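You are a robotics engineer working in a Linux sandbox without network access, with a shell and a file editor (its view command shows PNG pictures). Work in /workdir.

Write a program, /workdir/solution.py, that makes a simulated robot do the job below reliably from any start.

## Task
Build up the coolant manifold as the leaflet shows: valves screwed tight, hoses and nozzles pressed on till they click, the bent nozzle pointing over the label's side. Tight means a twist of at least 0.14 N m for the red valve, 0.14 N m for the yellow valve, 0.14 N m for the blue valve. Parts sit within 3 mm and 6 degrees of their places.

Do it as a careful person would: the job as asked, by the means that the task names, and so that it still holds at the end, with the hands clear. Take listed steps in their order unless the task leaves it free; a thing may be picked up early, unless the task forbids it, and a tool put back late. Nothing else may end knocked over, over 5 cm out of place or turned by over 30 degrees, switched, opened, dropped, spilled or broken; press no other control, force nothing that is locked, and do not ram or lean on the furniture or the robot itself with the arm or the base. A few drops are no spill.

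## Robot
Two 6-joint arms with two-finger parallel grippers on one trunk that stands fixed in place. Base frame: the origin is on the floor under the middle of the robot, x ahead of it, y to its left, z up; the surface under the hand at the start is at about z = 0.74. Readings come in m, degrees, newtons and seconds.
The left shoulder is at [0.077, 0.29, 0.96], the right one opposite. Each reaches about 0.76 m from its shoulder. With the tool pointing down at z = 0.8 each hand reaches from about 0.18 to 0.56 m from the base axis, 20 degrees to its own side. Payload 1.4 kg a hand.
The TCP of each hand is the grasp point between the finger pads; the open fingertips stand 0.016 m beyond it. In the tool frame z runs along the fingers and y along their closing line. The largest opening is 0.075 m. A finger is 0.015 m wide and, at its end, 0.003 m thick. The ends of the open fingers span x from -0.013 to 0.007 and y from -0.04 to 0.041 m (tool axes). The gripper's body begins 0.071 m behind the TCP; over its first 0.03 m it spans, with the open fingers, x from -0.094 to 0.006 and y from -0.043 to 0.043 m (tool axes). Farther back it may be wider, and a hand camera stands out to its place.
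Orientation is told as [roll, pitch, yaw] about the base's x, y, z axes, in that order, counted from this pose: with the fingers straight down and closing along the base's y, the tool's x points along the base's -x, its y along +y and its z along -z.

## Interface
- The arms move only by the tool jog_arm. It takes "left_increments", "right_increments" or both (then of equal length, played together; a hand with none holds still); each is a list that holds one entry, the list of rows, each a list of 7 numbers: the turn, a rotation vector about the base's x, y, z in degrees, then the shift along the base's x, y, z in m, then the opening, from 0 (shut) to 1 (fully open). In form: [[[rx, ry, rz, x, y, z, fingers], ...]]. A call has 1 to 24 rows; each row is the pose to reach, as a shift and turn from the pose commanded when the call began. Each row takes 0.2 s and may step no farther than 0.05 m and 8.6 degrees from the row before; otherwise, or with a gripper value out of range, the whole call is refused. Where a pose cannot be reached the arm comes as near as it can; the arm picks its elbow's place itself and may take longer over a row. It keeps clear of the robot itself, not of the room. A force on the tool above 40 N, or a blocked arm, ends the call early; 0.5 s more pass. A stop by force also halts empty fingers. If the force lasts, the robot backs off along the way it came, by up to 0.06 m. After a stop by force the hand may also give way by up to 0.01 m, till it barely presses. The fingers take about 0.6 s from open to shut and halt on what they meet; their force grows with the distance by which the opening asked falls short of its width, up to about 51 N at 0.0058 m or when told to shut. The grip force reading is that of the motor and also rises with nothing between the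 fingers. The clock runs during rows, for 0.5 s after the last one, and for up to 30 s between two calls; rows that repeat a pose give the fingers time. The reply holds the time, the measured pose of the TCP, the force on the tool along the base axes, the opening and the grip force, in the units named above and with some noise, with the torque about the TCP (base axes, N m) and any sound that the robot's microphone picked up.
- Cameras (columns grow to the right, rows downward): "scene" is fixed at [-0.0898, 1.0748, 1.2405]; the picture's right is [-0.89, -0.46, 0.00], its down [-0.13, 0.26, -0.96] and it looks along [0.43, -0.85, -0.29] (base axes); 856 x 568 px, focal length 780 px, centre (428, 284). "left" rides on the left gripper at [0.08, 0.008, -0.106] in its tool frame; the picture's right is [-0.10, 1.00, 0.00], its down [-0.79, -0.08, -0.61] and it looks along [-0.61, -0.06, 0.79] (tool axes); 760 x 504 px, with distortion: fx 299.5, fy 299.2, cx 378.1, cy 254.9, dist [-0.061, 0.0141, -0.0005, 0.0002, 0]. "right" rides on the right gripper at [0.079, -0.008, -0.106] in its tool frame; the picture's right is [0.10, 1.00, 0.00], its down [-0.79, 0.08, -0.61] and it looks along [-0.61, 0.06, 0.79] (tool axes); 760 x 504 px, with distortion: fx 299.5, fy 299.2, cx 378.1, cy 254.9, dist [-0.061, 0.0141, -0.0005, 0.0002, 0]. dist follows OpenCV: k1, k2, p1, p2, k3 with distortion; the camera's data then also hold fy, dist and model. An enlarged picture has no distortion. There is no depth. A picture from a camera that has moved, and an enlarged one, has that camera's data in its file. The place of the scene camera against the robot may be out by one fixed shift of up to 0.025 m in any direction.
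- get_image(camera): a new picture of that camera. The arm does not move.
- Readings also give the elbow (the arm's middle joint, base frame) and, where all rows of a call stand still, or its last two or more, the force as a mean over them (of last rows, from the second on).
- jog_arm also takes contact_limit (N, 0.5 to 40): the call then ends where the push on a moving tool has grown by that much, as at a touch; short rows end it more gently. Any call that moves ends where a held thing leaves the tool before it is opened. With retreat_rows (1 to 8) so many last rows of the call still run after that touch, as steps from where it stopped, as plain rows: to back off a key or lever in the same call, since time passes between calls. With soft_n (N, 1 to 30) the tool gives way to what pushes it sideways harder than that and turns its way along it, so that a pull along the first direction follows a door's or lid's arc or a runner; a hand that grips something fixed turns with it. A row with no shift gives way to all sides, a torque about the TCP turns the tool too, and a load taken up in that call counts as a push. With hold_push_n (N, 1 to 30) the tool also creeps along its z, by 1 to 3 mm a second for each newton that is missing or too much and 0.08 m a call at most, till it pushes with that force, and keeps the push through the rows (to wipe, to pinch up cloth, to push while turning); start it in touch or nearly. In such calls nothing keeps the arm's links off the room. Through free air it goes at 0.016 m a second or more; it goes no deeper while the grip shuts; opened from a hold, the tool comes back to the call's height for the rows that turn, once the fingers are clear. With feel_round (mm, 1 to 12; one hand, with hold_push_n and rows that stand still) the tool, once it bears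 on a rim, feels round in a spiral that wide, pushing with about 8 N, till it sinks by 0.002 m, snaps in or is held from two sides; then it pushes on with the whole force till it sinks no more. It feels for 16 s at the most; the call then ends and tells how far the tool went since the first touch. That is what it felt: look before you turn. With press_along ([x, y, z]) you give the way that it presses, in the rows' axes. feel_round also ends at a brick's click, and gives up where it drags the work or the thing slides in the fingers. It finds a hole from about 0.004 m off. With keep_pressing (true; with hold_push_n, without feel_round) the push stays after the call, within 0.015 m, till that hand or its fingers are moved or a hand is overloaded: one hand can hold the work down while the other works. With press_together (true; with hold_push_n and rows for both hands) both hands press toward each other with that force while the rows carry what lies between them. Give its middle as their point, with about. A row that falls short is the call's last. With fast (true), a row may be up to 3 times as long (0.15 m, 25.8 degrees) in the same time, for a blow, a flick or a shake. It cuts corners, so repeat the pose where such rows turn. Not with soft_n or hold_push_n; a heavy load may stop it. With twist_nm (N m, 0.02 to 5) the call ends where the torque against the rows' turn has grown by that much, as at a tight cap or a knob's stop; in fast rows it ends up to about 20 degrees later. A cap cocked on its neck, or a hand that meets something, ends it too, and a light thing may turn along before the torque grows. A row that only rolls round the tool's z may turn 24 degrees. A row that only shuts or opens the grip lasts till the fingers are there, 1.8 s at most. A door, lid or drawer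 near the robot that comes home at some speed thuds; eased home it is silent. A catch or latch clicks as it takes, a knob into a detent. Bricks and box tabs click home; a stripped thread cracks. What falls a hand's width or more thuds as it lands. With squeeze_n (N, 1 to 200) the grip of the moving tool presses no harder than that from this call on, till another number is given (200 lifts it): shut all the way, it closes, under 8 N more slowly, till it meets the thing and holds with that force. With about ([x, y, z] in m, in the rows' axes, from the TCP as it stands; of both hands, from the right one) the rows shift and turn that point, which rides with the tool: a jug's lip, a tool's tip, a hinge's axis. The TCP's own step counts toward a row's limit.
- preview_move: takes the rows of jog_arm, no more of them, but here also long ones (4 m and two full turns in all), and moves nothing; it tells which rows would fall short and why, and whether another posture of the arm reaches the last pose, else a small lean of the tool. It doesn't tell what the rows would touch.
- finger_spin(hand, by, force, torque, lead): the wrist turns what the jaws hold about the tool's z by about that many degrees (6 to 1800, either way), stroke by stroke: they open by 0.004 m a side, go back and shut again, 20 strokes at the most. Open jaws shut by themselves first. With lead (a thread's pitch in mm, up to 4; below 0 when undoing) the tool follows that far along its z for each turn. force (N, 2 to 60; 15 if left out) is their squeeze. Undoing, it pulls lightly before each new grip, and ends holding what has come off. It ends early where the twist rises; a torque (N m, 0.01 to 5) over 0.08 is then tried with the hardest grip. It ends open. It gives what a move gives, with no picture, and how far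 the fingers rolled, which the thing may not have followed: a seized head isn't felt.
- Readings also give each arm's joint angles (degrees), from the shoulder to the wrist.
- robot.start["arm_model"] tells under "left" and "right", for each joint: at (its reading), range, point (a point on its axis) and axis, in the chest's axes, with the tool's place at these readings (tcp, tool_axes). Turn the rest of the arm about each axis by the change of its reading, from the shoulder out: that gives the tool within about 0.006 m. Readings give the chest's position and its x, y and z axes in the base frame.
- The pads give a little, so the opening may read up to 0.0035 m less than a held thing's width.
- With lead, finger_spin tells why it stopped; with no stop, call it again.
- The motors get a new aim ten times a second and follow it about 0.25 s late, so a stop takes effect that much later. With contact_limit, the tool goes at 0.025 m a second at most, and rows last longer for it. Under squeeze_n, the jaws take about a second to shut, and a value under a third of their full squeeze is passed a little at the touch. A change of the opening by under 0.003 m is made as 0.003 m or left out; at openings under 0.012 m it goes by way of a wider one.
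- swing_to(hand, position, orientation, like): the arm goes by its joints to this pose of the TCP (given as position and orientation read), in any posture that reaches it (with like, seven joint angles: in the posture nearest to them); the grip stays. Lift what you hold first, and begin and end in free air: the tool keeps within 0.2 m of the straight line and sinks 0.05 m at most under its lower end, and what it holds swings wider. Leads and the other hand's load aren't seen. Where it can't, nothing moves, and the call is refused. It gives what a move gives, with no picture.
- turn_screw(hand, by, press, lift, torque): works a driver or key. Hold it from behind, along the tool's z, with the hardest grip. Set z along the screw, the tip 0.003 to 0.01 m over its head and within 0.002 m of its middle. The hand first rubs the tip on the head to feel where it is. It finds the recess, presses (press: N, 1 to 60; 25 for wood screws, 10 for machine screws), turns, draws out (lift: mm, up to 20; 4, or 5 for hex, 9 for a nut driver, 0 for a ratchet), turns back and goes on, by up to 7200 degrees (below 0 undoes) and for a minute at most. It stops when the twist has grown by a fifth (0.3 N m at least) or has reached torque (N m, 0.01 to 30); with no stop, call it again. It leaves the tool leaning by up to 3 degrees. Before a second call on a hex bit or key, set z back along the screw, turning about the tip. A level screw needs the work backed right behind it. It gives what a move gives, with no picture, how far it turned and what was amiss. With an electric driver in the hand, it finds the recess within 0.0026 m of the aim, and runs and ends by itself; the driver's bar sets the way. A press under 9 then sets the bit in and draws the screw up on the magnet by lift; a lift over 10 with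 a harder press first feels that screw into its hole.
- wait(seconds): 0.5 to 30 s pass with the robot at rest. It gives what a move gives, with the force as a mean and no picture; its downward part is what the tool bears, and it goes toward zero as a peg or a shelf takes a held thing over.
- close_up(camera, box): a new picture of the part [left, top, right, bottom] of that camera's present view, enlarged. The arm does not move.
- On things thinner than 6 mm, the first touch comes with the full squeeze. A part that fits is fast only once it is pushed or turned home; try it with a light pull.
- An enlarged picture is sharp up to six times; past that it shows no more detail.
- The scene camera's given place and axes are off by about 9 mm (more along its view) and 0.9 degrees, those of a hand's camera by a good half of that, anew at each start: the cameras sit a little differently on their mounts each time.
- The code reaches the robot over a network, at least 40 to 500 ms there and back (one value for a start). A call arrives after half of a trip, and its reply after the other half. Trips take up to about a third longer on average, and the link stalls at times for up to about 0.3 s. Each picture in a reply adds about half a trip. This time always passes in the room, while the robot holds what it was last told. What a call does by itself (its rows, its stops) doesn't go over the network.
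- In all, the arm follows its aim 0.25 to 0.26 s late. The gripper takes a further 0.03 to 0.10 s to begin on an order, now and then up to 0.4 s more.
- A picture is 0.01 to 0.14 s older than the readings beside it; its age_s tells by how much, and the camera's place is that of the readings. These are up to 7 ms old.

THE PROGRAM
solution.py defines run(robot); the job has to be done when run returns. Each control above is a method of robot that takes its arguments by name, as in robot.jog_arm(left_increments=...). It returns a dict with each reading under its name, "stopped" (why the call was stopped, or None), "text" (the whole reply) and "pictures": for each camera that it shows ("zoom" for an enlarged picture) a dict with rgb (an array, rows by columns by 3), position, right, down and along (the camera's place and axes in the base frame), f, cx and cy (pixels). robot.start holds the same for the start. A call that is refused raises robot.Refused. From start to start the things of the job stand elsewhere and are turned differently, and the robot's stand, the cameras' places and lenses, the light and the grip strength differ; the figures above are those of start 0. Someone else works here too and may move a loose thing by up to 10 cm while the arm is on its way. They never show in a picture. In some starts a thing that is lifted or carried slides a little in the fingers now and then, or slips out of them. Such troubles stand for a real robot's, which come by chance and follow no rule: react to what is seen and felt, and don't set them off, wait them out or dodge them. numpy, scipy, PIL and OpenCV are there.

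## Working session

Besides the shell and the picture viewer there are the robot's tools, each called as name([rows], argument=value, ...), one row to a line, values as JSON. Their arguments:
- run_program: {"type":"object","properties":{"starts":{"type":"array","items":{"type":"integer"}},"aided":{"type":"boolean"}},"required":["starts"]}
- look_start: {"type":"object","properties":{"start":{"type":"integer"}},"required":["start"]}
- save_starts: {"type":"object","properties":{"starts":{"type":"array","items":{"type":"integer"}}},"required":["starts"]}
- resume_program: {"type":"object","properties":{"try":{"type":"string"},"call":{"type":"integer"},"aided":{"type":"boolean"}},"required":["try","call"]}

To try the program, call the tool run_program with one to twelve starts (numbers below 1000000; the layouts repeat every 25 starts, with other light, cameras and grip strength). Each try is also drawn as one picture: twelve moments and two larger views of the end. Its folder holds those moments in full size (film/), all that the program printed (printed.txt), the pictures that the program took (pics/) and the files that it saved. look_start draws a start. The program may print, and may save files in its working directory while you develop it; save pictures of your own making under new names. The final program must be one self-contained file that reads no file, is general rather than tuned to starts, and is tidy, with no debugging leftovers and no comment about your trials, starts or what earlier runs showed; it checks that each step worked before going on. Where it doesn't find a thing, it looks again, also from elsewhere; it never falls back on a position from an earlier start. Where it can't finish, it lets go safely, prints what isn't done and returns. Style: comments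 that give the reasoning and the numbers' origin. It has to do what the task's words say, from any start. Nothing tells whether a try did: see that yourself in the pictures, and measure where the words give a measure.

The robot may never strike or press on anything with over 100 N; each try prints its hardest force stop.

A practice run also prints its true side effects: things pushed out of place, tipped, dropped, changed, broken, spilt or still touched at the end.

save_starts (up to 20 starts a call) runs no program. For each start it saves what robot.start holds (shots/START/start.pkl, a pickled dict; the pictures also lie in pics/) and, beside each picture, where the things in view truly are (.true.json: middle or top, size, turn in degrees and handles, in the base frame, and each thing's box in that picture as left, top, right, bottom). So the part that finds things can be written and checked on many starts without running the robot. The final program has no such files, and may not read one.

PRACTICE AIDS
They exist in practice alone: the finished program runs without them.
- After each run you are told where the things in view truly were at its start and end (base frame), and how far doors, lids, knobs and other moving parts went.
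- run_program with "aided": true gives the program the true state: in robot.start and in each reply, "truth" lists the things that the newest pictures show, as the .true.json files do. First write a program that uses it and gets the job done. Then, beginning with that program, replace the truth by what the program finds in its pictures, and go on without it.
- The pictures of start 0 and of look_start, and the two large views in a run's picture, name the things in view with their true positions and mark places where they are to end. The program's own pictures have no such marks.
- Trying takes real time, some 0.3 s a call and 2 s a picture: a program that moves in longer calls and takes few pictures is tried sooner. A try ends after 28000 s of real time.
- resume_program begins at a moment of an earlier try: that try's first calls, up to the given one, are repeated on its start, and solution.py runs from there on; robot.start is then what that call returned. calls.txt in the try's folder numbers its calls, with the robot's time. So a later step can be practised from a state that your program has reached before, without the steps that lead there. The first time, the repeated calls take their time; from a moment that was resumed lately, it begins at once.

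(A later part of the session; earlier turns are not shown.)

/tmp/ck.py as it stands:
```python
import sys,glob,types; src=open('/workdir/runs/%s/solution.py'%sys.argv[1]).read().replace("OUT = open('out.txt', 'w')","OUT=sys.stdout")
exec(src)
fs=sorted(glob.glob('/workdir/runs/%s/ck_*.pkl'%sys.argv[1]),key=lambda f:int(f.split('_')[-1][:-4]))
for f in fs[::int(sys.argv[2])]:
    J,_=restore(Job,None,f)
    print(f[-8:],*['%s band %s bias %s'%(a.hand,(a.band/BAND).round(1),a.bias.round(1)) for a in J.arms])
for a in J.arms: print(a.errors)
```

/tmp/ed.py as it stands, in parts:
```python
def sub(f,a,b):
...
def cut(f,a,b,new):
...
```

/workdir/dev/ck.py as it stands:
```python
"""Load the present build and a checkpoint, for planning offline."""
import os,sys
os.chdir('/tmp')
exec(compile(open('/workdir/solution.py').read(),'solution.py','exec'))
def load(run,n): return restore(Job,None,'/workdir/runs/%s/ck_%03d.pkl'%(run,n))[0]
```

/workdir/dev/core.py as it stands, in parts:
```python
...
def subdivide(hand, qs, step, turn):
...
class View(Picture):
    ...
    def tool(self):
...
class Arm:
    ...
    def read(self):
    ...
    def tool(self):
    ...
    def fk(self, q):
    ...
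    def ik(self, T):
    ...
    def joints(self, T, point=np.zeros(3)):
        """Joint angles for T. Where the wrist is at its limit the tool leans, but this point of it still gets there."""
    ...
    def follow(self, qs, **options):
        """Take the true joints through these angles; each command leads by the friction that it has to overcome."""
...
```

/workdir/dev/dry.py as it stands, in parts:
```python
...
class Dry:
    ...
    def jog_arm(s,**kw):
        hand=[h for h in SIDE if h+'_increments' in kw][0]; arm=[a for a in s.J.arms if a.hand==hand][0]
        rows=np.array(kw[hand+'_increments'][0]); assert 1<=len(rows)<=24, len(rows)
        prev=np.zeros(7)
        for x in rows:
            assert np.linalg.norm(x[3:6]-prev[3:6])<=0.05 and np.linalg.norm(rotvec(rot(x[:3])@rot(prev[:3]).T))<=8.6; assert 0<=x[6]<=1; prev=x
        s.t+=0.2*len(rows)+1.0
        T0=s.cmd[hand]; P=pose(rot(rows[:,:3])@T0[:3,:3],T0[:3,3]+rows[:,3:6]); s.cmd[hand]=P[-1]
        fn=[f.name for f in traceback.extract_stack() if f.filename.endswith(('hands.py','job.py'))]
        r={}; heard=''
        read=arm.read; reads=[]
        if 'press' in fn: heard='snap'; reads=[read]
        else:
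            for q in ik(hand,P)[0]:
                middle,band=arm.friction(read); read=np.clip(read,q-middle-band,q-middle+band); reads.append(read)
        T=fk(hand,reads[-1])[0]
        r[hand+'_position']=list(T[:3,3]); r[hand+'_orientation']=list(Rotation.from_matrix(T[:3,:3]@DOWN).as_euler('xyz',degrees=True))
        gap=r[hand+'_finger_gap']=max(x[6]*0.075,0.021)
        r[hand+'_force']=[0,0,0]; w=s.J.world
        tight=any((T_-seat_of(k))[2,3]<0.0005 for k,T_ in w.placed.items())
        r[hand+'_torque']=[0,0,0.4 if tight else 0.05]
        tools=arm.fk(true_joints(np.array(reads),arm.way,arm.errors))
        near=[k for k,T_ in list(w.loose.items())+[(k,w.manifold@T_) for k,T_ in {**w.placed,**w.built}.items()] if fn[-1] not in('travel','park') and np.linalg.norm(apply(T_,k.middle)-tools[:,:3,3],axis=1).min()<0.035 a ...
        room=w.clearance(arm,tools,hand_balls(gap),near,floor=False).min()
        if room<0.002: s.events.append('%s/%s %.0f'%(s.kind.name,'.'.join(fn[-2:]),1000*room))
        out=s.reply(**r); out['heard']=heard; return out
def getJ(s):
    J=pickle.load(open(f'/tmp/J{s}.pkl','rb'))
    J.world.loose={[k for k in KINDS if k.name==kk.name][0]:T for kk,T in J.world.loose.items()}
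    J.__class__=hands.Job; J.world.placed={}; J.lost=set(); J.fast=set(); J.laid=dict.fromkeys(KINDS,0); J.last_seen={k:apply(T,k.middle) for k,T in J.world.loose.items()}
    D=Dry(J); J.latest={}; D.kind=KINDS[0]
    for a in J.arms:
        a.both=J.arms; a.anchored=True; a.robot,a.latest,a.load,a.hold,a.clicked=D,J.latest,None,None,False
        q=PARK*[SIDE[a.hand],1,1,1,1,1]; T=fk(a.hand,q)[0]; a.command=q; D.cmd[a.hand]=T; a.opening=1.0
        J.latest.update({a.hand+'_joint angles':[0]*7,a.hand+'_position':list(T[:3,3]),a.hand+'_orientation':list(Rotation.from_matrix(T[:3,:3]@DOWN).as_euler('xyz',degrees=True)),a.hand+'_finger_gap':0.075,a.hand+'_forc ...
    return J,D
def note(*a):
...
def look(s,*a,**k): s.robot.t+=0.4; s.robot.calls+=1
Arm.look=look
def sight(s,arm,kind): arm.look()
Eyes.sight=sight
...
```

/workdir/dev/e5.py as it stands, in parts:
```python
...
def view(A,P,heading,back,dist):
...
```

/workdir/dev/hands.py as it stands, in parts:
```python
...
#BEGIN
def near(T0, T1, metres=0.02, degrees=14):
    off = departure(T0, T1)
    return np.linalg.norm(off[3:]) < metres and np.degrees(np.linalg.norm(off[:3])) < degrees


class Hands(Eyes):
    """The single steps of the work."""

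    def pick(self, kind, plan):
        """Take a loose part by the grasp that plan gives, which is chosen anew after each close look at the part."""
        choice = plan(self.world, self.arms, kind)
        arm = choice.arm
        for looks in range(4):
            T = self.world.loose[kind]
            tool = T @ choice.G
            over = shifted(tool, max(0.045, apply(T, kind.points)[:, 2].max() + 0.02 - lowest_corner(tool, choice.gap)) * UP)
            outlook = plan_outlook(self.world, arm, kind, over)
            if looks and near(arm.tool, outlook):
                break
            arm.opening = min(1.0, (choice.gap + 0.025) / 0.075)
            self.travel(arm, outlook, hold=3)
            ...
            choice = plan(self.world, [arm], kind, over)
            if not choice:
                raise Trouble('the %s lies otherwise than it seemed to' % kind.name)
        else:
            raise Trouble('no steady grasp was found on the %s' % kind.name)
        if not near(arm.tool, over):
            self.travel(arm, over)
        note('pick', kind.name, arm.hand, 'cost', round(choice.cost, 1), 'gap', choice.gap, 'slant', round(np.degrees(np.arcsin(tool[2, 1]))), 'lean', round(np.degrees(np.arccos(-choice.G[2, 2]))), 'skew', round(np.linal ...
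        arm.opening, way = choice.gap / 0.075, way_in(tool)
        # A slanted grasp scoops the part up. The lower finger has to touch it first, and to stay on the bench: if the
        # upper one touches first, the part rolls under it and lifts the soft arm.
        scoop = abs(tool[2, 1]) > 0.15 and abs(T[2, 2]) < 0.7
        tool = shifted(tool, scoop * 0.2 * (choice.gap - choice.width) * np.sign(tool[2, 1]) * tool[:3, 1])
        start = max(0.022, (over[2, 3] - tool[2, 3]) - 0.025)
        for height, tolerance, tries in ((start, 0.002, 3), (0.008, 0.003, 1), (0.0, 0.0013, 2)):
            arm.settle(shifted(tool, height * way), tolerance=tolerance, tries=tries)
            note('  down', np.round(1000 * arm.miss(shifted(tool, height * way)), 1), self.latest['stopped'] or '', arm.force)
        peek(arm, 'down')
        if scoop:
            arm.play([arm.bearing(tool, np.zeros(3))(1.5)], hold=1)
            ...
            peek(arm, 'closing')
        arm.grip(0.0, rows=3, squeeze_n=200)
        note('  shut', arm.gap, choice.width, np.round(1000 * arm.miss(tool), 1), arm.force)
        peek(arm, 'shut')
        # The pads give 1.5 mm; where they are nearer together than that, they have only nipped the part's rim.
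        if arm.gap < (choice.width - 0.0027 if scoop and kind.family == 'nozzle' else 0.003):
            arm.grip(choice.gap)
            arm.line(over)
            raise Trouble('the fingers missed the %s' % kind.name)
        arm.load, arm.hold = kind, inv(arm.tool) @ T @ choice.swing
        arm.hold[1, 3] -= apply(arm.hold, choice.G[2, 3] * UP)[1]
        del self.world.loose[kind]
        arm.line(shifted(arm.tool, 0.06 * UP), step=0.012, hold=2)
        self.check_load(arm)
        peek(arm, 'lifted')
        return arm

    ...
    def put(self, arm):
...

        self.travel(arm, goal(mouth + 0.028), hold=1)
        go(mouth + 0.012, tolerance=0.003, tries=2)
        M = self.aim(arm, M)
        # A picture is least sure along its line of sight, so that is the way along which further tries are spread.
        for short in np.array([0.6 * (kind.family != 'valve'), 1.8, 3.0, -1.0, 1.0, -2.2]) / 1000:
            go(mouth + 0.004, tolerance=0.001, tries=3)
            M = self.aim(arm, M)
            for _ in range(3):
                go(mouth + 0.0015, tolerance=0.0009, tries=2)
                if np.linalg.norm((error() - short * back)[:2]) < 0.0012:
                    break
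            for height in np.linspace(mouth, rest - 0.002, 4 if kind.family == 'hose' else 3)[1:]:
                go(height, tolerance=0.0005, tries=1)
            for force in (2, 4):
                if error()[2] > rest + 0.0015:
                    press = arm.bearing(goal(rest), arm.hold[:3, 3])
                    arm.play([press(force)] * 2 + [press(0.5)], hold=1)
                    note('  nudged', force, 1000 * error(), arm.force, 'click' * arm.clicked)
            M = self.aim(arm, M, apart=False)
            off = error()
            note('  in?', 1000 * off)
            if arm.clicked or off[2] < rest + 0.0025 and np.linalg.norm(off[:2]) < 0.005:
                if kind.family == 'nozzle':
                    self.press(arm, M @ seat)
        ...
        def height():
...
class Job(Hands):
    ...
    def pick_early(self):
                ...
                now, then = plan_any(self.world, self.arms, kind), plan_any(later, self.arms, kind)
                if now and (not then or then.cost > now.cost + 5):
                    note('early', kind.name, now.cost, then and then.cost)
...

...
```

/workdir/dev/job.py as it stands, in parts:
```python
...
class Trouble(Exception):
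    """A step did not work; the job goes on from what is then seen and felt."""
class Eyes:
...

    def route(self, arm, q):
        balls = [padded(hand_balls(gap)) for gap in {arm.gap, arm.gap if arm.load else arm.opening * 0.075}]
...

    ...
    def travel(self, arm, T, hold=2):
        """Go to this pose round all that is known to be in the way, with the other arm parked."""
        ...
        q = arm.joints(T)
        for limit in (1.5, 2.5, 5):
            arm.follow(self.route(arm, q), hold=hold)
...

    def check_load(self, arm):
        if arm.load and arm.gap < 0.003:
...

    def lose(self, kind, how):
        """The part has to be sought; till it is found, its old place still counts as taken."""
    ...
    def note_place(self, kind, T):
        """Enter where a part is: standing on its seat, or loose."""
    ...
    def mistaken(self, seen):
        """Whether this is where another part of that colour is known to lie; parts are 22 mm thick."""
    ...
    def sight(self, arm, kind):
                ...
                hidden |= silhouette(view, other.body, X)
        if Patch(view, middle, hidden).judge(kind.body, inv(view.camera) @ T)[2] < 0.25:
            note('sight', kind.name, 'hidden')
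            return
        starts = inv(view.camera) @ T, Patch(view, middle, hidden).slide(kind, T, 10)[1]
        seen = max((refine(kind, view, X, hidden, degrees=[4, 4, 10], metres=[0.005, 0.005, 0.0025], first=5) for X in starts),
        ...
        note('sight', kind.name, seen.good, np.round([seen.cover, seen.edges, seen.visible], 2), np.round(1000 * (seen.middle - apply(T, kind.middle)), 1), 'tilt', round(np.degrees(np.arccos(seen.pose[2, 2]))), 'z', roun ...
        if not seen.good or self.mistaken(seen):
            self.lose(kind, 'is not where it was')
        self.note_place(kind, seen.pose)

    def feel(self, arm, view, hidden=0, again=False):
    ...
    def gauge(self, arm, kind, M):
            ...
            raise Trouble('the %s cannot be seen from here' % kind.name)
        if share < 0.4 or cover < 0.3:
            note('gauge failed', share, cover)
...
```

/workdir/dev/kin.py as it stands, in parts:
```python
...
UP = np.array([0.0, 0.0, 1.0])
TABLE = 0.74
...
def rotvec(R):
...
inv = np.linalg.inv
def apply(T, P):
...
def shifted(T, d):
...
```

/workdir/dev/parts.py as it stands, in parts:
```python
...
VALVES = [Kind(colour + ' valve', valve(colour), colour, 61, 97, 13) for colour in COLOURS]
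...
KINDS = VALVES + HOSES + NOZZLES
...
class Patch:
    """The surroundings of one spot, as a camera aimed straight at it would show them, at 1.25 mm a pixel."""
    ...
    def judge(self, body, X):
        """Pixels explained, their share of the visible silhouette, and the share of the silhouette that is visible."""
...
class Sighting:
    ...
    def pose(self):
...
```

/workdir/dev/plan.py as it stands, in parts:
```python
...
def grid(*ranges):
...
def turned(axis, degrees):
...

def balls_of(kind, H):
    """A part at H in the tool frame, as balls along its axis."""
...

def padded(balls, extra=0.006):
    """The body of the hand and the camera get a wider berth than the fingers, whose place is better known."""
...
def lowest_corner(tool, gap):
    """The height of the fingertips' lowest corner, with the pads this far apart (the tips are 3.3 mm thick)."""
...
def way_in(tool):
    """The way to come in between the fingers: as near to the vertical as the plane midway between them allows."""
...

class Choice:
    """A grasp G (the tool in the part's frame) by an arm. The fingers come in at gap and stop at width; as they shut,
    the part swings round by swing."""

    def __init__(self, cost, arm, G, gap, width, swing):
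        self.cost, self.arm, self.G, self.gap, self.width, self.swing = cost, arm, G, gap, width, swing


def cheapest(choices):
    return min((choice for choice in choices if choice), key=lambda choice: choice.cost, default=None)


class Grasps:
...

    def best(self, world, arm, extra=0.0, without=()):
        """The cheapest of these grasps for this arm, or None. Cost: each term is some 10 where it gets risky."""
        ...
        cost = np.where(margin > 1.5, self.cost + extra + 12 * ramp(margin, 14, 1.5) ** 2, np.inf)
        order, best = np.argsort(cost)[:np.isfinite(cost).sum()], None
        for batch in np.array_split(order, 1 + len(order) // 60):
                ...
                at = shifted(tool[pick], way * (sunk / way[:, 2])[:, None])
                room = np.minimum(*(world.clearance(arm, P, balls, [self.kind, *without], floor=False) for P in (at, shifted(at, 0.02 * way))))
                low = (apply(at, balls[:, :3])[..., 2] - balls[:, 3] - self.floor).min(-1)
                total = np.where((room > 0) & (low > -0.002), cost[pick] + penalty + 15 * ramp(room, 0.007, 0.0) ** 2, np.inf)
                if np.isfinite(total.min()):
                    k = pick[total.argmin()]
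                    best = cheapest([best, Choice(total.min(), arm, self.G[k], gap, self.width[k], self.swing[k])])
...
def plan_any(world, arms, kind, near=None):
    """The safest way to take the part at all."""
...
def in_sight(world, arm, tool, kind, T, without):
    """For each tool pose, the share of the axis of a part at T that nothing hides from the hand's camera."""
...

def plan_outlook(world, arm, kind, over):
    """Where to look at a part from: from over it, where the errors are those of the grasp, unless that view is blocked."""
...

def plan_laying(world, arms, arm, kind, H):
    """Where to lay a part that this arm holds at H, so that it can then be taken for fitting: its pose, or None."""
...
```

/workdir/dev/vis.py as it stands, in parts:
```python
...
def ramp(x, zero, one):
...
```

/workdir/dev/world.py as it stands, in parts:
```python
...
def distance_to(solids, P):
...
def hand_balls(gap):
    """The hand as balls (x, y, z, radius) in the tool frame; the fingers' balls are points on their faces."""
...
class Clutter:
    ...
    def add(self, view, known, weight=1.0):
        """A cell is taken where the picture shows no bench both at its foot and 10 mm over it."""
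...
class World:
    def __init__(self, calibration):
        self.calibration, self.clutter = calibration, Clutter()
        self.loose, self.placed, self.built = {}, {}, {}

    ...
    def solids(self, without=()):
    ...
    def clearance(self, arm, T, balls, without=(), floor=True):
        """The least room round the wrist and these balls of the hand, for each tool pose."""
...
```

View /tmp/m.png

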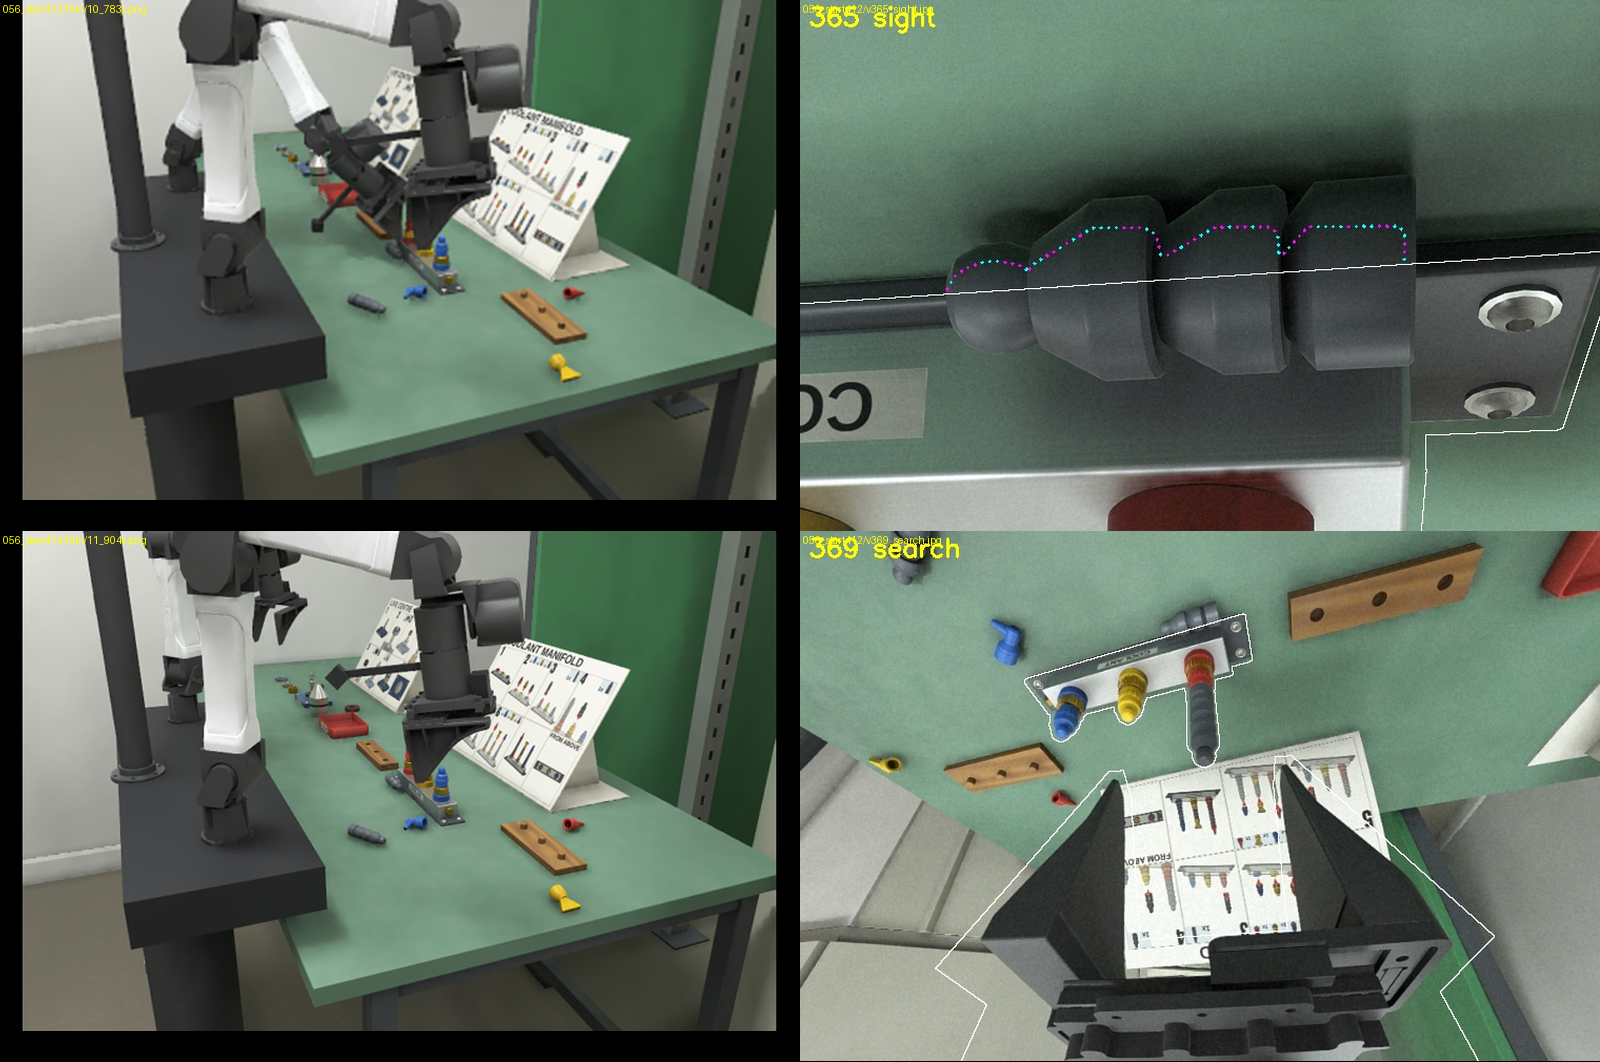

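```bash
cd /workdir/runs; f(){ grep -v "^\[[0-9]* [0-9]*s\]   " 056_start$1/out.txt | cut -c1-170 | grep -B$3 -A$4 -m1 "$2"; echo; }; f 403 TROUBLE 4 5; f 408 "next yellow" 0 22; f 418 "oddly" 4 1; grep -h "gauge.*turn" 056_start418/out.txt | tail -4 | cut -c1-150
```

```text
[145 326s] held yellow valve 0.94 [-0.2 -0.  -0.   0.1  0.  -0. ] gap 0.0206
[149 331s] held yellow valve 0.96 [-0.1 -0.  -0.  -0.   0.  -0. ] gap 0.0206
[160 346s] screw yellow valve left 5.0 80.0 -140.0
[163 351s] gauge failed 0.38235294117647056 0.9013734
[163 351s] TROUBLE the yellow valve no longer stands on its seat
[167 357s] found yellow valve [474.28  70.67 807.25] [-1.48  0.43  3.19] [  0.87   0.74 142.37]
[167 357s] screw yellow valve left 5.0 80.0 -140.0
[169 360s] gauge [0.43 0.87 1.  ] [ 0.2 -0.1  4.5] [ 0.  -0.   4.9] tilt 0.5 turn -0.0
[173 366s] gauge [0.54 0.85 1.  ] [ 0.5 -0.1  4.6] [0.1 0.1 5.1] tilt 0.9 turn 0.0
[209 481s] gauge [0.48 0.89 1.  ] [-0.1  0.2  0. ] [ 0.   0.1 -0.2] tilt 1.4 turn 0.0

[156 350s] next yellow valve None 0.6
[158 354s] sight yellow valve True [0.79 0.74 0.74] [ 1.   1.8 -2.8] tilt 95 z 750.0
[160 356s] sight yellow valve True [0.83 0.8  0.89] [ 2.4  1.3 -0.7] tilt 96 z 749.4
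[161 359s] travel missed [ 0.06 -1.52  2.91 -1.16  0.05 -0.1 ]
[164 362s] sight yellow valve True [0.84 0.85 0.77] [-0.8 -0.8 -0.7] tilt 95 z 748.7
[166 364s] sight yellow valve True [0.87 0.87 0.88] [1.2 0.8 0.3] tilt 96 z 749.0
[166 364s] TROUBLE no steady grasp was found on the yellow valve
[166 364s] next yellow valve None 0.6
[167 368s] travel missed [-0.17 -0.85  3.1  -1.46 -0.05  0.08]
[170 370s] sight yellow valve True [0.86 0.83 0.78] [ 0.   0.5 -0.5] tilt 95 z 748.4
[171 373s] travel missed [-0.18 -1.59  1.92 -1.58 -0.21  0.52]
[174 376s] sight yellow valve True [0.86 0.81 0.83] [-0.5 -0.3 -0.1] tilt 96 z 748.3
[176 379s] sight yellow valve True [0.84 0.89 0.75] [-0.4 -1.1  0.3] tilt 95 z 748.6
[178 381s] sight yellow valve True [0.85 0.82 0.85] [0.5 1.2 0.4] tilt 96 z 748.9
[178 381s] TROUBLE no steady grasp was found on the yellow valve
[178 381s] next yellow valve None 0.6
[179 384s] travel missed [-0.22 -0.9   2.08 -1.07 -0.02  0.04]
[182 387s] sight yellow valve True [0.84 0.75 0.76] [-0.4 -0.1  0.1] tilt 95 z 749.1
[184 390s] sight yellow valve True [0.83 0.81 0.87] [0.5 0.1 0. ] tilt 96 z 749.1
[185 393s] travel missed [ 0.1  -1.66  3.68 -2.03 -0.02  0.23]
[188 395s] sight yellow valve True [0.84 0.89 0.78] [-0.4 -1.2 -0.3] tilt 94 z 748.8
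[190 399s] sight yellow valve True [0.85 0.8  0.69] [0.1 0.9 1. ] tilt 95 z 749.8
[190 399s] TROUBLE no steady grasp was found on the yellow valve

[567 1169s] doubt [0.85 0.99 1.  ]
[567 1169s] sight bent nozzle True [0.86 0.97 1.  ] [-2.4 -0.4 -3.9] tilt 100 z 748.7
[567 1169s] pick bent nozzle right cost 9.0 gap 0.036 slant 12 lean 75 skew 0 q [ -0.  32. 131.   6. -26.  87.]
[579 1187s] held bent nozzle 0.13 [-1.8  0.4  0.   0.1  0.7  0.2] gap 0.024
[579 1187s] TROUBLE the bent nozzle sits oddly in the fingers
[579 1187s] lay bent nozzle [ 390.   -200.    755.45] heading -75 q [  1.  45. 102.  47. -22.  75.]

[641 1293s] gauge [0.63 0.84 1.  ] [-0.6  0.3  0.6] [-0.   0.  -0.1] tilt 1.4 turn 7.0
[643 1297s] gauge [0.89 0.68 1.  ] [-0.6  1.   1.5] [-0.1 -0.   0.2] tilt 2.7 turn -1.9
[647 1304s] gauge [0.91 0.65 1.  ] [-0.6  1.1  0.9] [-0.2 -0.   0.1] tilt 2.8 turn -1.9
[650 1309s] gauge [0.98 0.82 1.  ] [-0.3  0.3 -0.5] [ 0.   0.1 -1. ] tilt 0.4 turn 2.1
```

```bash
cd /workdir/dev; cat parts.py
```

```text
from calib import *
#BEGIN
class Kind:
    """A part: its shape, and how it lies on a level top (tilt of its axis, turns about it, height of its middle)."""

    def __init__(self, name, body, colour, length, tilt, height, rolls=(0,)):
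        self.name, self.body, self.colour, self.length = name, body, colour, length / 1000
        self.family = name.split()[1]
        self.round = self.family != 'nozzle' or colour == 'red'
        self.points = np.vstack([points for points, _ in body])
        self.middle = np.array([0, 0, self.length / 2])
        self.tilt, self.rolls = tilt, rolls
        self.rests = [pose(rot([0, 0, heading]) @ rot([0, tilt, 0]) @ rot([0, 0, roll]), [0, 0, TABLE + height / 1000])
                      @ pose(p=-self.middle) for heading in range(0, 360, 12) for roll in rolls]
        if self.family != 'valve':
            self.rests += [pose(rot([0, 0, heading]), [0, 0, TABLE + (0.012 if self.family == 'hose' else 0)])
                           for heading in range(0, 1 if self.round else 360, 20)]


VALVES = [Kind(colour + ' valve', valve(colour), colour, 61, 97, 13) for colour in COLOURS]
HOSES = [Kind(name + ' hose', hose(links), 'grey', 27.5 + 16 * links, 90, 11)
         for name, links in (('long', 4), ('short', 2), ('medium', 3))]
NOZZLES = [Kind('jet nozzle', nozzle('red'), 'red', 45, 104, 8), Kind('fan nozzle', nozzle('yellow'), 'yellow', 43, 104, 9),
           Kind('bent nozzle', nozzle('blue'), 'blue', 38, 100, 9.5, (105, -105))]
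KINDS = VALVES + HOSES + NOZZLES
MANIFOLD = RINGS + [(block([-19.5, 19.5], [-105, 105], [0, BLOCK_TOP]), None), (block([-23.5, 23.5], [-129, 129], [0, 3]), None),
                    (block([-8, 8], [-113, -105], [6, 22]), None)]


def evidence(view, colour):
    """How much each pixel looks like this colour of part; hoses are told from paper and steel by being dark."""
    if colour != 'grey':
        return view.map(colour)
    if 'hose' not in view.maps:
        bench = np.median(view.smooth[::4, ::4, 1][view.map('bench')[::4, ::4] > 0.5].tolist() or [120])
        view.maps['hose'] = view.map('grey') * ramp(view.smooth[..., 1] / bench, 1.3, 1.05).astype(np.float32)
    return view.maps['hose']


class Patch:
    """The surroundings of one spot, as a camera aimed straight at it would show them, at 1.25 mm a pixel."""

    def __init__(self, view, spot, hidden, half=64):
        self.view, self.spot = view, spot
        self.axes = Rotation.align_vectors([unit(spot)], [UP])[0].as_matrix()
        self.f, self.half = np.linalg.norm(spot) / 0.00125, half
        grid = np.stack(np.meshgrid(*[np.arange(-half, half + 1)] * 2), -1)
        self.uv = view.project(self.ray(grid + half))
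        self.seen = (view.inside(self.uv) & (sample(hidden, self.uv) == 0)).astype(np.float32)
        self.maps = {}

    def ray(self, uv):
        return np.concatenate([(uv - self.half) / self.f, np.ones_like(uv[..., :1])], -1) @ self.axes.T

    def project(self, P):
        P = P @ self.axes
        return P[..., :2] / P[..., 2:] * self.f + self.half

    def gain(self, colour):
        """+1 where a pixel has the colour, -1 where it has not, 0 where it is hidden."""
        if colour not in self.maps:
            self.maps[colour] = (2 * sample(evidence(self.view, colour), self.uv) - 1) * self.seen
        return self.maps[colour]

    def stencils(self, body, X):
        masks = {}
        for points, colour in sorted(body, key=lambda piece: -apply(X, piece[0].mean(0))[2]):
            uv = self.project(apply(X, points))
            for other in masks.values():
                draw(other, uv, 0)
            draw(masks.setdefault(colour or 'brass', np.zeros(self.seen.shape, np.uint8)), uv)
        return masks

    def match(self, body, X, reach):
        """Slide the body's silhouette across the line of sight to where it covers most of its colours."""
        masks = self.stencils(body, X)
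        x, y, w, h = cv2.boundingRect(sum(masks.values()))
        if not w:
            return -np.inf, X
        score = sum(cv2.matchTemplate(np.pad(self.gain(colour), reach)[y:y + h + 2 * reach, x:x + w + 2 * reach],
                                      mask[y:y + h, x:x + w].astype(np.float32), cv2.TM_CCORR) for colour, mask in masks.items())
        _, best, _, at = cv2.minMaxLoc(score)
        return best, shifted(X, self.axes[:, :2] @ (np.array(at) - reach) * 0.00125)

    def slide(self, kind, T, reach):
        """The same for a part at T in the base frame, which stays at its height."""
        C = self.view.camera
        score, X = self.match(kind.body, inv(C) @ T, reach)
        middle = apply(X, kind.middle)
        scale = (apply(T, kind.middle)[2] - C[2, 3]) / min(C[2, :3] @ middle, -0.001)
        return score, shifted(X, middle * (np.clip(scale, 0.8, 1.25) - 1))

    def spill(self, kind, X):
        """Pixels of the part's colour from 2 to 6 mm outside its silhouette: many where it is a piece of something larger."""
        whole = sum(self.stencils(kind.body, X).values())
        return (self.gain(kind.colour)[grown(whole, 5) > grown(whole, 2)] > 0).sum()

    def judge(self, body, X):
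        """Pixels explained, their share of the visible silhouette, and the share of the silhouette that is visible."""
        masks = self.stencils(body, X)
        score = sum((self.gain(colour) * mask).sum() for colour, mask in masks.items())
        whole = sum(masks.values())
        seen = (whole * self.seen).sum()
        return score, score / max(seen, 1), seen / max(whole.sum(), 1)


class Sighting:
    def __init__(self, kind, view, X, covariance, edges, score, cover, visible):
        self.kind, self.view, self.X, self.covariance = kind, view, X, covariance
        self.edges, self.score, self.cover, self.visible = edges, score, cover, visible
        self.merit = score * (0.25 + edges)
        self.good = min(cover, edges) > (0.55 if visible > 0.5 else 0.68) and visible > 0.25

    @property
    def pose(self):
        return self.view.camera @ self.X

    @property
    def middle(self):
        return apply(self.pose, self.kind.middle)

    def compare(self, views):
        """Add up what this reading explains in all these pictures, near ones counting most; it may be 4 mm off in each."""
        pose_, total, weights = self.pose, 0.0, 1.0
        for view, hidden in views:
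            X = inv(view.camera) @ pose_
            middle = apply(X, self.kind.middle)
            if middle[2] > 0.1 and view.inside(view.project(middle), 5):
                patch = Patch(view, middle, hidden, 48)
                score, X = patch.match(self.kind.body, X, 4)
                weight = min(1, 0.35 / middle[2]) ** 2
                total += weight * max(0, score - 1.5 * patch.spill(self.kind, X))
                weights += weight * patch.judge(self.kind.body, X)[2]
        self.support = total / weights * ramp(self.edges, 0.4, 1.0) * (1 + 0.3 * self.visible)

    def covered_by(self, other):
        """Whether the other part, if it is there, accounts for the pixels that this reading comes from."""
        X = inv(self.view.camera) @ other.pose
        if np.linalg.norm(np.cross(apply(X, other.kind.middle), unit(apply(self.X, self.kind.middle)))) > 0.07:
            return False
        own = silhouette(self.view, self.kind.body, self.X)
        return (own & grown(silhouette(self.view, other.kind.body, X), 4)).sum() > 0.45 * own.sum()


def refine(kind, view, X, hidden, degrees=8, metres=0.005, first=4.0):
    """Fit the part's outline, starting from X, which is known to these degrees and metres in the base's axes."""
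    middle = apply(X, kind.middle)
    axes = np.kron(np.eye(2), (view.camera @ X)[:3, :3])
    prior = axes.T @ spread(degrees, metres) @ axes
    if kind.round:
        prior[2], prior[:, 2], prior[2, 2] = 0, 0, 1e-8
    per_mm = view.f[0] / middle[2] / 1000
    reaches = [max(3, round(mm * per_mm)) for mm in first * np.array([1, 1, 0.6, 0.4, 0.25, 0.1, 0])]
    centred = pose(p=kind.middle)
    X, covariance, edges = fit([(view, hidden)], placed(kind.body, inv(centred)), X @ centred, prior, reaches)
    X = X @ inv(centred)
    return Sighting(kind, view, X, covariance, edges, *Patch(view, middle, hidden).judge(kind.body, X))


def identify(view, uv, kinds, hidden):
    """Those of these kinds of part, lying or standing, that best explain what the picture shows round this pixel."""
    C = view.camera
    patch = Patch(view, apply(inv(C), view.onto(uv, TABLE + 0.011)), hidden)
    sightings = []
    for kind in kinds:
        tries = []
        for rest in kind.rests:
            middle = apply(rest, kind.middle)
            tries.append(patch.slide(kind, shifted(rest, view.onto(uv, middle[2]) - middle), 20))
        tries.sort(key=lambda entry: -entry[0])
        taken = []
        for score, X in tries:
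            same = [X[:3, 2] @ Y[:3, 2] > 0.85 and (kind.round or X[:3, 0] @ Y[:3, 0] > 0.7) for Y in taken]
            if score > max(80, 0.7 * tries[0][0]) and len(taken) < 3 and not any(same):
                taken.append(X)
        sightings += [refine(kind, view, X, hidden) for X in taken]
    best = max([seen.merit for seen in sightings], default=0)
    return [seen for seen in sightings if seen.merit > 0.55 * best and seen.cover > 0.4 and seen.edges > 0.45]


def on_seat(view, hidden, kind, poses):
    """The reading, if there is one, that the part stands at one of these poses."""
    X = [inv(view.camera) @ T for T in poses]
    if not X or not view.inside(view.project(apply(X[0], kind.middle)), 10):
        return []
    patch = Patch(view, apply(X[0], kind.middle), hidden)
    X = max((patch.match(kind.body, start, 4) for start in X), key=lambda tried: tried[0])[1]
    seen = refine(kind, view, X, hidden, degrees=[4, 4, 10], metres=0.003)
    return [seen] if seen.cover > 0.4 and seen.edges > 0.45 else []


def grown(mask, pixels):
    return cv2.dilate(mask, cv2.getStructuringElement(cv2.MORPH_ELLIPSE, (2 * round(pixels) + 1,) * 2))


def spots(view, colour, hidden):
    """Pixels in the middle of part-sized patches of this colour that border on the bench."""
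    C = view.camera
    per_mm = view.f[0] / np.linalg.norm(view.onto(view.size / 2, TABLE) - C[:3, 3]) / 1000
    mask = ((evidence(view, colour) > 0.5) & (hidden == 0)).astype(np.uint8)
    mask = cv2.morphologyEx(mask, cv2.MORPH_OPEN, np.ones((max(3, round(3 * per_mm)),) * 2, np.uint8))
    count, labels, stats, centres = cv2.connectedComponentsWithStats(mask)
    found = []
    for k in np.nonzero(stats[1:, 4] > 40)[0] + 1:
        P = view.onto(centres[k], TABLE + 0.011)
        scale = view.f[0] / apply(inv(C), P)[2] / 1000
        if 150 < stats[k, 4] / scale ** 2 < 6000 and np.linalg.norm(P - C[:3, 3]) < 0.6:
            own = (labels == k).astype(np.uint8)
            rim = (grown(own, 5 * scale) > grown(own, 2 * scale)) & (hidden == 0)
            if rim.any() and view.map('bench')[rim].mean() > 0.3:
                found.append(centres[k])
    return found


def find_parts(views, kinds, seats=None):
    """The poses of these kinds of part in (view, hidden pixels) pairs. One picture can't tell a standing hose from
    one that lies pointing away, so every reading of every picture is held against all the other pictures."""
    found = {}
    for colour in sorted({kind.colour for kind in kinds}):
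        alike = [kind for kind in kinds if kind.colour == colour]
        sightings = [seen for view, hidden in views for uv in spots(view, colour, hidden) for seen in identify(view, uv, alike, hidden)]
        for (view, hidden), kind in itertools.product(views, alike):
            sightings += on_seat(view, hidden, kind, (seats or {}).get(kind, []))
        for seen in sightings:
            seen.compare(views)
        sightings.sort(key=lambda seen: -seen.support)
        best = 0, {}
        for order in itertools.permutations(alike):
            chosen = {}
            for kind in order:
                for seen in sightings:
                    if seen.kind is kind and seen.support > 0 and not any(
                            seen.covered_by(other) or other.covered_by(seen) for other in chosen.values()):
                        chosen[kind] = seen
                        break
            best = max(best, (sum(seen.support for seen in chosen.values()), chosen), key=lambda entry: entry[0])
        found.update(best[1])
    return found
```

```bash
cd /workdir/runs; for n in 160 161 162 163; do grep -A24 "^### $n " 056_start408/replies.txt | grep -E "###|position|_force|joint" | grep -v "gripper\|chest" | tr '\n' ' ' | cut -c1-420; echo; done; grep -v "^\[[0-9]* [0-9]*s\]   " 056_start408/out.txt | cut -c1-170 | grep -m3 "pick yellow"; cat 056_start*/out.txt | grep "travel missed" | wc -l;  for s in 403 405 406 408 409 418; do grep "travel missed" 056_start$s/out.txt | cut -c1-100 | head -5; done; cat > /tmp/t8.py <<'E'
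exec(open('/workdir/dev/ck.py').read())
J=load('056_start408',156); w=J.world; k=VALVES[1]
c=plan_any(w,J.arms,k); arm=c.arm; T=w.loose[k]; tool=T@c.G
over=shifted(tool, 0.045*UP); out=plan_outlook(w,arm,k,over)
print(arm.hand,c.cost,tool[:3,3],out[:3,3],rotvec(out[:3,:3]@over[:3,:3].T),arm.ik(tool),arm.ik(out))
E
python3 /tmp/t8.py
```

```text
### 160 close_up {'camera': 'left', 'box': [215, 0, 531, 209]}  ### 161 jog_arm {}  left_position: [0.5408, -0.0333, 0.8111] left_force: [-3.3, 2.5, -0.8] left_joint angles: [40.4, 72.7, 0.0, 31.0, 56.3, 122.5, 57.5] right_position: [0.2646, -0.4484, 1.0101] right_force: [0.5, 0.7, 0.0] right_joint angles: [-35.4, -0.9, 0.0, 97.8, 75.9, 91.0, 0.9] left joints allow a turn about the tool's z of: [0.0, -60.0] 

### 161 jog_arm {}  left_position: [0.5408, -0.0333, 0.8111] left_force: [-3.3, 2.5, -0.8] left_joint angles: [40.4, 72.7, 0.0, 31.0, 56.3, 122.5, 57.5] right_position: [0.2646, -0.4484, 1.0101] right_force: [0.5, 0.7, 0.0] right_joint angles: [-35.4, -0.9, 0.0, 97.8, 75.9, 91.0, 0.9] left joints allow a turn about the tool's z of: [0.0, -60.0] ### 162 swing_to {'hand': 'left', 'position': [0.5418668376366513, -0.034

### 162 swing_to {'hand': 'left', 'position': [0.5418668376366513, -0.03428822884232528, 0.8163335277795766], 'orientation': [-1.771293872858284, -37.87282173334702, 23.56011566895037], 'like': [40.4, 72.7, 0.0, 31.0, 56.3, 122.5, 57.5]}  left_position: [0.5425, -0.0337, 0.8146] left_force: [-0.9, 1.1, -0.1] left_joint angles: [40.3, 72.8, 0.0, 30.0, 56.9, 122.4, 57.5] right_position: [0.2646, -0.4484, 1.0101] right_

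### 163 jog_arm {}  left_position: [0.5411, -0.0338, 0.8142] left_force: [-2.7, 2.4, 0.0] left_joint angles: [40.4, 73.1, 0.0, 29.4, 57.4, 122.4, 56.7] right_position: [0.2646, -0.4484, 1.0101] right_force: [0.6, 0.4, 0.5] right_joint angles: [-35.4, -0.9, 0.0, 97.8, 75.9, 91.0, 0.9] left joints allow a turn about the tool's z of: [0.0, -60.0] ### 164 close_up {'camera': 'left', 'box': [228, 25, 524, 221]}  

[193 404s] pick yellow valve left cost 0.7 gap 0.0418 slant 0 lean 60 skew 0 q [-38.  67.  55.  29. -21. -34.]
[211 441s] pick yellow valve left cost 2.9 gap 0.036 slant 0 lean 60 skew 0 q [-23.  55.  94.  47.  34. -63.]
109
[404 864s] travel missed [-0.41  1.55 -3.02  1.2  -0.15  0.01]
[447 944s] travel missed [ 0.06  0.98 -1.68 -0.27 -0.15  0.58]
[58 112s] travel missed [ 0.16  0.26 -0.26  1.5  -0.12 -0.23]
[173 356s] travel missed [-0.15 -2.14  0.07 -0.12 -0.15 -0.39]
[698 1308s] travel missed [ 0.1   0.03 -0.18  1.61  0.39 -0.5 ]
[154 347s] travel missed [ 0.11  0.22  0.41 -1.54 -0.34  0.57]
[636 1252s] travel missed [ 0.89  0.64 -1.58 -0.25 -0.03  0.09]
[50 111s] travel missed [-0.41  1.11 -3.74  1.33 -0.01  0.08]
[99 210s] travel missed [-0.18 -0.09 -0.23  1.93 -0.16  0.32]
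[161 359s] travel missed [ 0.06 -1.52  2.91 -1.16  0.05 -0.1 ]
[167 368s] travel missed [-0.17 -0.85  3.1  -1.46 -0.05  0.08]
[171 373s] travel missed [-0.18 -1.59  1.92 -1.58 -0.21  0.52]
[217 479s] travel missed [ 0.28  1.1  -0.81  1.43  0.78  1.92]
[321 686s] travel missed [ 0.72  1.22 -1.6   1.08  0.56  0.93]
[437 857s] travel missed [ 0.13 -0.24  2.58 -1.57  0.61  1.04]
[572 1068s] travel missed [-0.8   1.36 -1.79 -1.08 -0.31  1.64]
[618 1146s] travel missed [-0.76 -0.31  0.65 -0.94  0.32  1.52]
[79 175s] travel missed [-0.04  0.18 -0.22  1.53 -0.01  0.47]
[433 922s] travel missed [-0.22  1.75 -2.2   0.98 -0.4   0.23]
left 0.6269999999999999 [ 0.55 -0.04  0.76] [ 0.55 -0.03  0.8 ] [-0.  0. 20.] (array([-39.22,  65.9 ,  58.02,  26.41, -22.19, -33.55]), np.float64(19.002946975403223)) (array([-40.52,  72.66,  32.8 ,  54.74, -31.23, -55.22]), np.float64(3.5526529055454614))
```

```bash
cd /workdir/dev; for f in plan job hands world; do cp $f.py old/${f}_056.py; done; python3 - <<'E'
import sys; sys.path.insert(0,'/tmp')
from ed import *
cut('world.py',"    def route(self",None,'''    def rise(self, arm, q, balls):
        """Joint angles straight up from q, every 20 mm, till the hand has 40 mm of room. Nothing on the bench
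        overhangs, so this is the safe way out from among things, and in."""
        T = arm.fk(q)
        Q = np.array([q] + [arm.joints(shifted(T, height * UP)) for height in np.arange(0.02, 0.25, 0.02)])
        return list(Q[:np.minimum(self.clearance(arm, arm.fk(Q), balls), 0.04).argmax() + 1])

    def spare(self, arm, route, balls):
        """How much more room a route has than it needs: 35 mm, as a fast arm cuts corners, but less near its ends."""
        T = arm.fk(subdivide(arm.hand, route, 0.015, 6))
        room = self.clearance(arm, T, balls)
        gone = np.r_[0, np.cumsum(np.linalg.norm(np.diff(T[:, :3, 3], axis=0), axis=1))]
        needed = np.minimum(0.035, np.minimum(0.7 * room[0] + 0.25 * gone, 0.7 * room[-1] + 0.25 * (gone[-1] - gone)))
        return (room - needed)[1:-1].min(initial=1.0)

    def route(self, arm, goal, balls):
        """Joint waypoints to the goal: straight there if that is free, else up, across by the lowest free way, and down.
        The arm trails by a quarter of a second, so it stands for two rows before it goes down."""
        if self.spare(arm, [arm.q, goal], balls) >= 0:
            return [goal]
        up, down = self.rise(arm, arm.q, balls), self.rise(arm, goal, balls)[::-1]
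        a, b, lift, high = up[-1], down[0], np.array([0, -1.0, 0, 0, 0, 0]), np.array([0, -10, 95, 20, 0, 0])
        ways = [[]] + [[(a + b) / 2 + angle * lift] for angle in (8, 16, 26)]
        ways += [[a + first * lift, b + last * lift] for first, last in ((8, 8), (4, 18), (18, 4), (18, 18), (30, 30), (45, 45))]
        ways += [[high + keep * (a - high), high + keep * (b - high)] for keep in ([1, 0, 0, 0, 1, 1], [1, 0, 0, 1, 1, 1], [1, 0.5, 0.5, 0.5, 1, 1])]
        best = -np.inf, []
        for way in ways:
            best = max(best, (self.spare(arm, [a, *way, b], balls), way), key=lambda entry: entry[0])
            if best[0] >= 0:
                break
        return up[1:] + best[1] + [b] * 2 * (len(down) > 1) + down
''')
sub('world.py',"self.loose, self.placed, self.built = {}, {}, {}","self.loose, self.placed, self.built, self.blocked = {}, {}, {}, []")
cut('job.py',"        for limit in (1.5, 2.5, 5):","    def check_load",'''        for metres, degrees in ((0.007, 2), (0.012, 3.5), (0.02, 6)):
            arm.follow(self.route(arm, q), hold=hold)
            self.check_load(arm)
            if near(arm.tool, arm.fk(q), metres, degrees):
                return
            note('travel missed', arm.q - q, arm.force)
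            arm.anchored = False
        self.world.blocked.append(T)
        arm.follow(self.world.rise(arm, arm.q, hand_balls(arm.gap)))
        raise Trouble('the %s arm does not get through' % arm.hand)

''')
cut('hands.py',"def near(T0","class Hands","")
sub('plan.py',"def balls_of(","""def near(T0, T1, metres=0.02, degrees=14):
    turn = rotvec(T0[..., :3, :3] @ T1[:3, :3].T)
    return (np.linalg.norm((T0 - T1)[..., :3, 3], axis=-1) < metres) & (np.linalg.norm(turn, axis=-1) < degrees)


def balls_of(""")
sub('plan.py',"""        order, best = np.argsort(cost)""","""        cost += 10 * sum(near(tool, T, 0.15, 25) for T in world.blocked)
        order, best = np.argsort(cost)""")
cut('plan.py',"                room = np.minimum(*(world.clearance(arm, P, balls, [self.kind, *without]","                if np.isfinite(total.min())",'''                rooms = [world.clearance(arm, shifted(at, lift), balls, [self.kind], floor=False) for lift in (0, 0.02 * way, 0.05 * UP, 0.1 * UP)]
                room, low = np.min(rooms, 0), (apply(at, balls[:, :3])[..., 2] - balls[:, 3] - self.floor).min(-1)
                penalty += 15 * ramp(room, 0.007, 0.0) ** 2 + 6 * ramp(np.min(rooms[2:], 0), 0.03, 0.005)
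                total = np.where((room > 0) & (low > -0.002), cost[pick] + penalty, np.inf)
''')
sub('plan.py',"def best(self, world, arm, extra=0.0, without=()):","def best(self, world, arm, extra):")
cut('plan.py',"def plan_outlook(","def plan_laying",'''def plan_outlook(world, kind, choice):
    """The pose and gap from which to look at a part: over the grasp, where the errors are those of the grasp, unless
    from there the part is hidden or has the manifold behind it. The fingers open wider, to be out of the picture."""
    arm, T, over, gap = choice.arm, world.loose[kind], choice.over, min(0.075, choice.gap + 0.025)
    turn, lift, upright = grid((0, -20, 20, -40, 40, -70, 70), (0, 0.04, 0.08), (0, 0.5, 1))
    middle, raising = apply(T, kind.middle), Rotation.align_vectors([-UP], [over[:3, 2]])[0].as_rotvec(degrees=True)
    tool = pose(turned(UP, turn) @ turned(raising, upright), middle + np.outer(lift, UP)) @ shifted(over, -middle)
    sight = middle - (tool @ arm.mount)[:, :3, 3]
    behind = middle + sight * (TABLE + 0.002 - middle[2]) / np.minimum(sight[:, 2:], -0.01)
    cost = 0.01 * np.abs(turn) + 8 * lift + 0.02 * upright * np.linalg.norm(raising)
    cost += 3 * ramp(in_sight(world, arm, tool, kind, T, [kind]), 0.7, 0) + 2 * ramp(distance_to(world.solids(KINDS), behind), 0.008, -0.005)
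    cost[(arm.ik(tool)[1] < 1) | (world.clearance(arm, tool, padded(hand_balls(gap))) < 0.008)] = np.inf
    return (tool[cost.argmin()], gap) if np.isfinite(cost.min()) else (over, choice.gap)


''')
cut('plan.py',"class Choice:","def cheapest",'''class Choice:
    """One of the grasps, by an arm. The fingers come down from over to tool, opened to gap, and shut to width at this
    height on the part's axis; as they shut, the part swings round to the pose gripped."""

    def __init__(self, cost, arm, gap, grasps, k):
        self.cost, self.arm, self.gap, self.width, self.height = cost, arm, gap, grasps.width[k], grasps.height[k]
        self.tool, self.gripped = grasps.T @ grasps.G[k], grasps.T @ grasps.swing[k]
        top = apply(grasps.T, grasps.kind.points)[:, 2].max()
        self.over = shifted(self.tool, max(0.045, top + 0.02 - lowest_corner(self.tool, gap)) * UP)


''')
cut('plan.py',"                    k = pick[total.argmin()]","        return best","                    best = cheapest([best, Choice(total.min(), arm, gap, self, pick[total.argmin()])])\n")
cut('hands.py',"        for looks in range(4):","        arm.opening, way =",'''        for _ in range(3):
            aimed, (outlook, gap) = choice.over, plan_outlook(self.world, kind, choice)
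            arm.opening = gap / 0.075
            self.travel(arm, outlook, hold=3)
            measured = self.sight(arm, kind)
            choice = plan(self.world, [arm], kind, aimed)
            if not choice:
                raise Trouble('the %s lies otherwise than it seemed to' % kind.name)
            if near(choice.over, aimed):
                break
        T, tool, over = self.world.loose[kind], choice.tool, choice.over
        note('pick', kind.name, arm.hand, 'cost', round(choice.cost, 1), 'gap', round(choice.gap, 3), 'slant', round(np.degrees(np.arcsin(tool[2, 1]))), 'lean', round(np.degrees(np.arccos(-T[:3, 2] @ tool[:3, 2]))), 'skew', round(np.linalg.norm(rotvec((inv(T) @ choice.gripped)[:3, :3]))), 'q', arm.ik(tool)[0].round())
''')
sub('hands.py',"""        arm.opening, way = choice.gap / 0.075, way_in(tool)
""","""        arm.opening, way = choice.gap / 0.075, way_in(tool)
        if not near(arm.tool, over):
            self.travel(arm, over)
""")
sub('hands.py',"""            raise Trouble('the fingers missed the %s' % kind.name)
        arm.load, arm.hold = kind, inv(arm.tool) @ T @ choice.swing
        arm.hold[1, 3] -= apply(arm.hold, choice.G[2, 3] * UP)[1]
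""","""            if not measured:
                self.lost.add(kind)
            raise Trouble('the fingers missed the %s' % kind.name)
        arm.load, arm.hold = kind, inv(arm.tool) @ choice.gripped
        arm.hold[1, 3] -= apply(arm.hold, choice.height * UP)[1]
""")
sub('hands.py',"then.cost > now.cost + 5","then.cost > now.cost + 3")
sub('job.py',"""            note('sight', kind.name, 'hidden')
            return
""","""            note('sight', kind.name, 'hidden')
            return False
""")
sub('job.py',"""        if not seen.good or self.mistaken(seen):
            self.lose(kind, 'is not where it was')
        self.note_place(kind, seen.pose)
""","""        if seen.good and not self.mistaken(seen):
            self.note_place(kind, seen.pose)
        elif visible > 0.5:
            self.lose(kind, 'is not where it was')
        return seen.good
""")
sub('job.py',"""        if Patch(view, middle, hidden).judge(kind.body, inv(view.camera) @ T)[2] < 0.25:
""","""        visible = Patch(view, middle, hidden).judge(kind.body, inv(view.camera) @ T)[2]
        if visible < 0.25:
""")
sub('job.py',"if share < 0.4 or cover < 0.3:","if min(share, cover) < 0.28 or share + cover < 0.9:")
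sub('dry.py',"def sight(s,arm,kind): arm.look()","def sight(s,arm,kind): arm.look(); return True")
sub('dry.py',"J.world.placed={};","J.world.placed={}; J.world.blocked=[];")
E
grep -n "near" plan.py | head -20; grep -n "choice\.\|\.G\b" y5.py y4.py
```

```text
47:def near(T0, T1, metres=0.02, degrees=14):
72:    """The way to come in between the fingers: as near to the vertical as the plane midway between them allows."""
155:        cost += 10 * sum(near(tool, T, 0.15, 25) for T in world.blocked)
204:def unlike(tool, near):
205:    return 0.0 if near is None else 0.15 * np.linalg.norm(rotvec(tool[:, :3, :3] @ near[:3, :3].T), axis=1)
208:def plan_any(world, arms, kind, near=None):
211:    extra = 60 * np.abs(grasps.height - 0.45 * kind.length) + unlike(grasps.T @ grasps.G, near)
215:def plan_direct(world, arms, kind, near=None):
226:        choices.append(grasps.best(world, arm, extra + grasps.shallow + unlike(grasps.T @ grasps.G, near)))
305:def plan_screwing(world, arms, kind, near):
307:    plans = [(headings[-1] - headings[0] - 0.8 * lean + 25 * (arm is near), arm, lean, headings[-1], headings[0])
312:def plan_pressing(world, arms, kind, turn, near):
313:    """A grasp from above on a part that stands at this turn, from which it can be turned right (or nearer to that) and
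329:            cost += 0.3 * np.abs(ends - headings - needed) + 15 * (np.abs(ends - headings - needed) > 0.5) + 6 * (arm is not near)
y5.py:16:        if c and (abs((J.world.loose[k]@c.G)[2,1])>0.15 and abs(J.world.loose[k][2,2])<0.7 or np.linalg.norm(rotvec(c.swing[:3,:3]))>1): hard.append(k)
```

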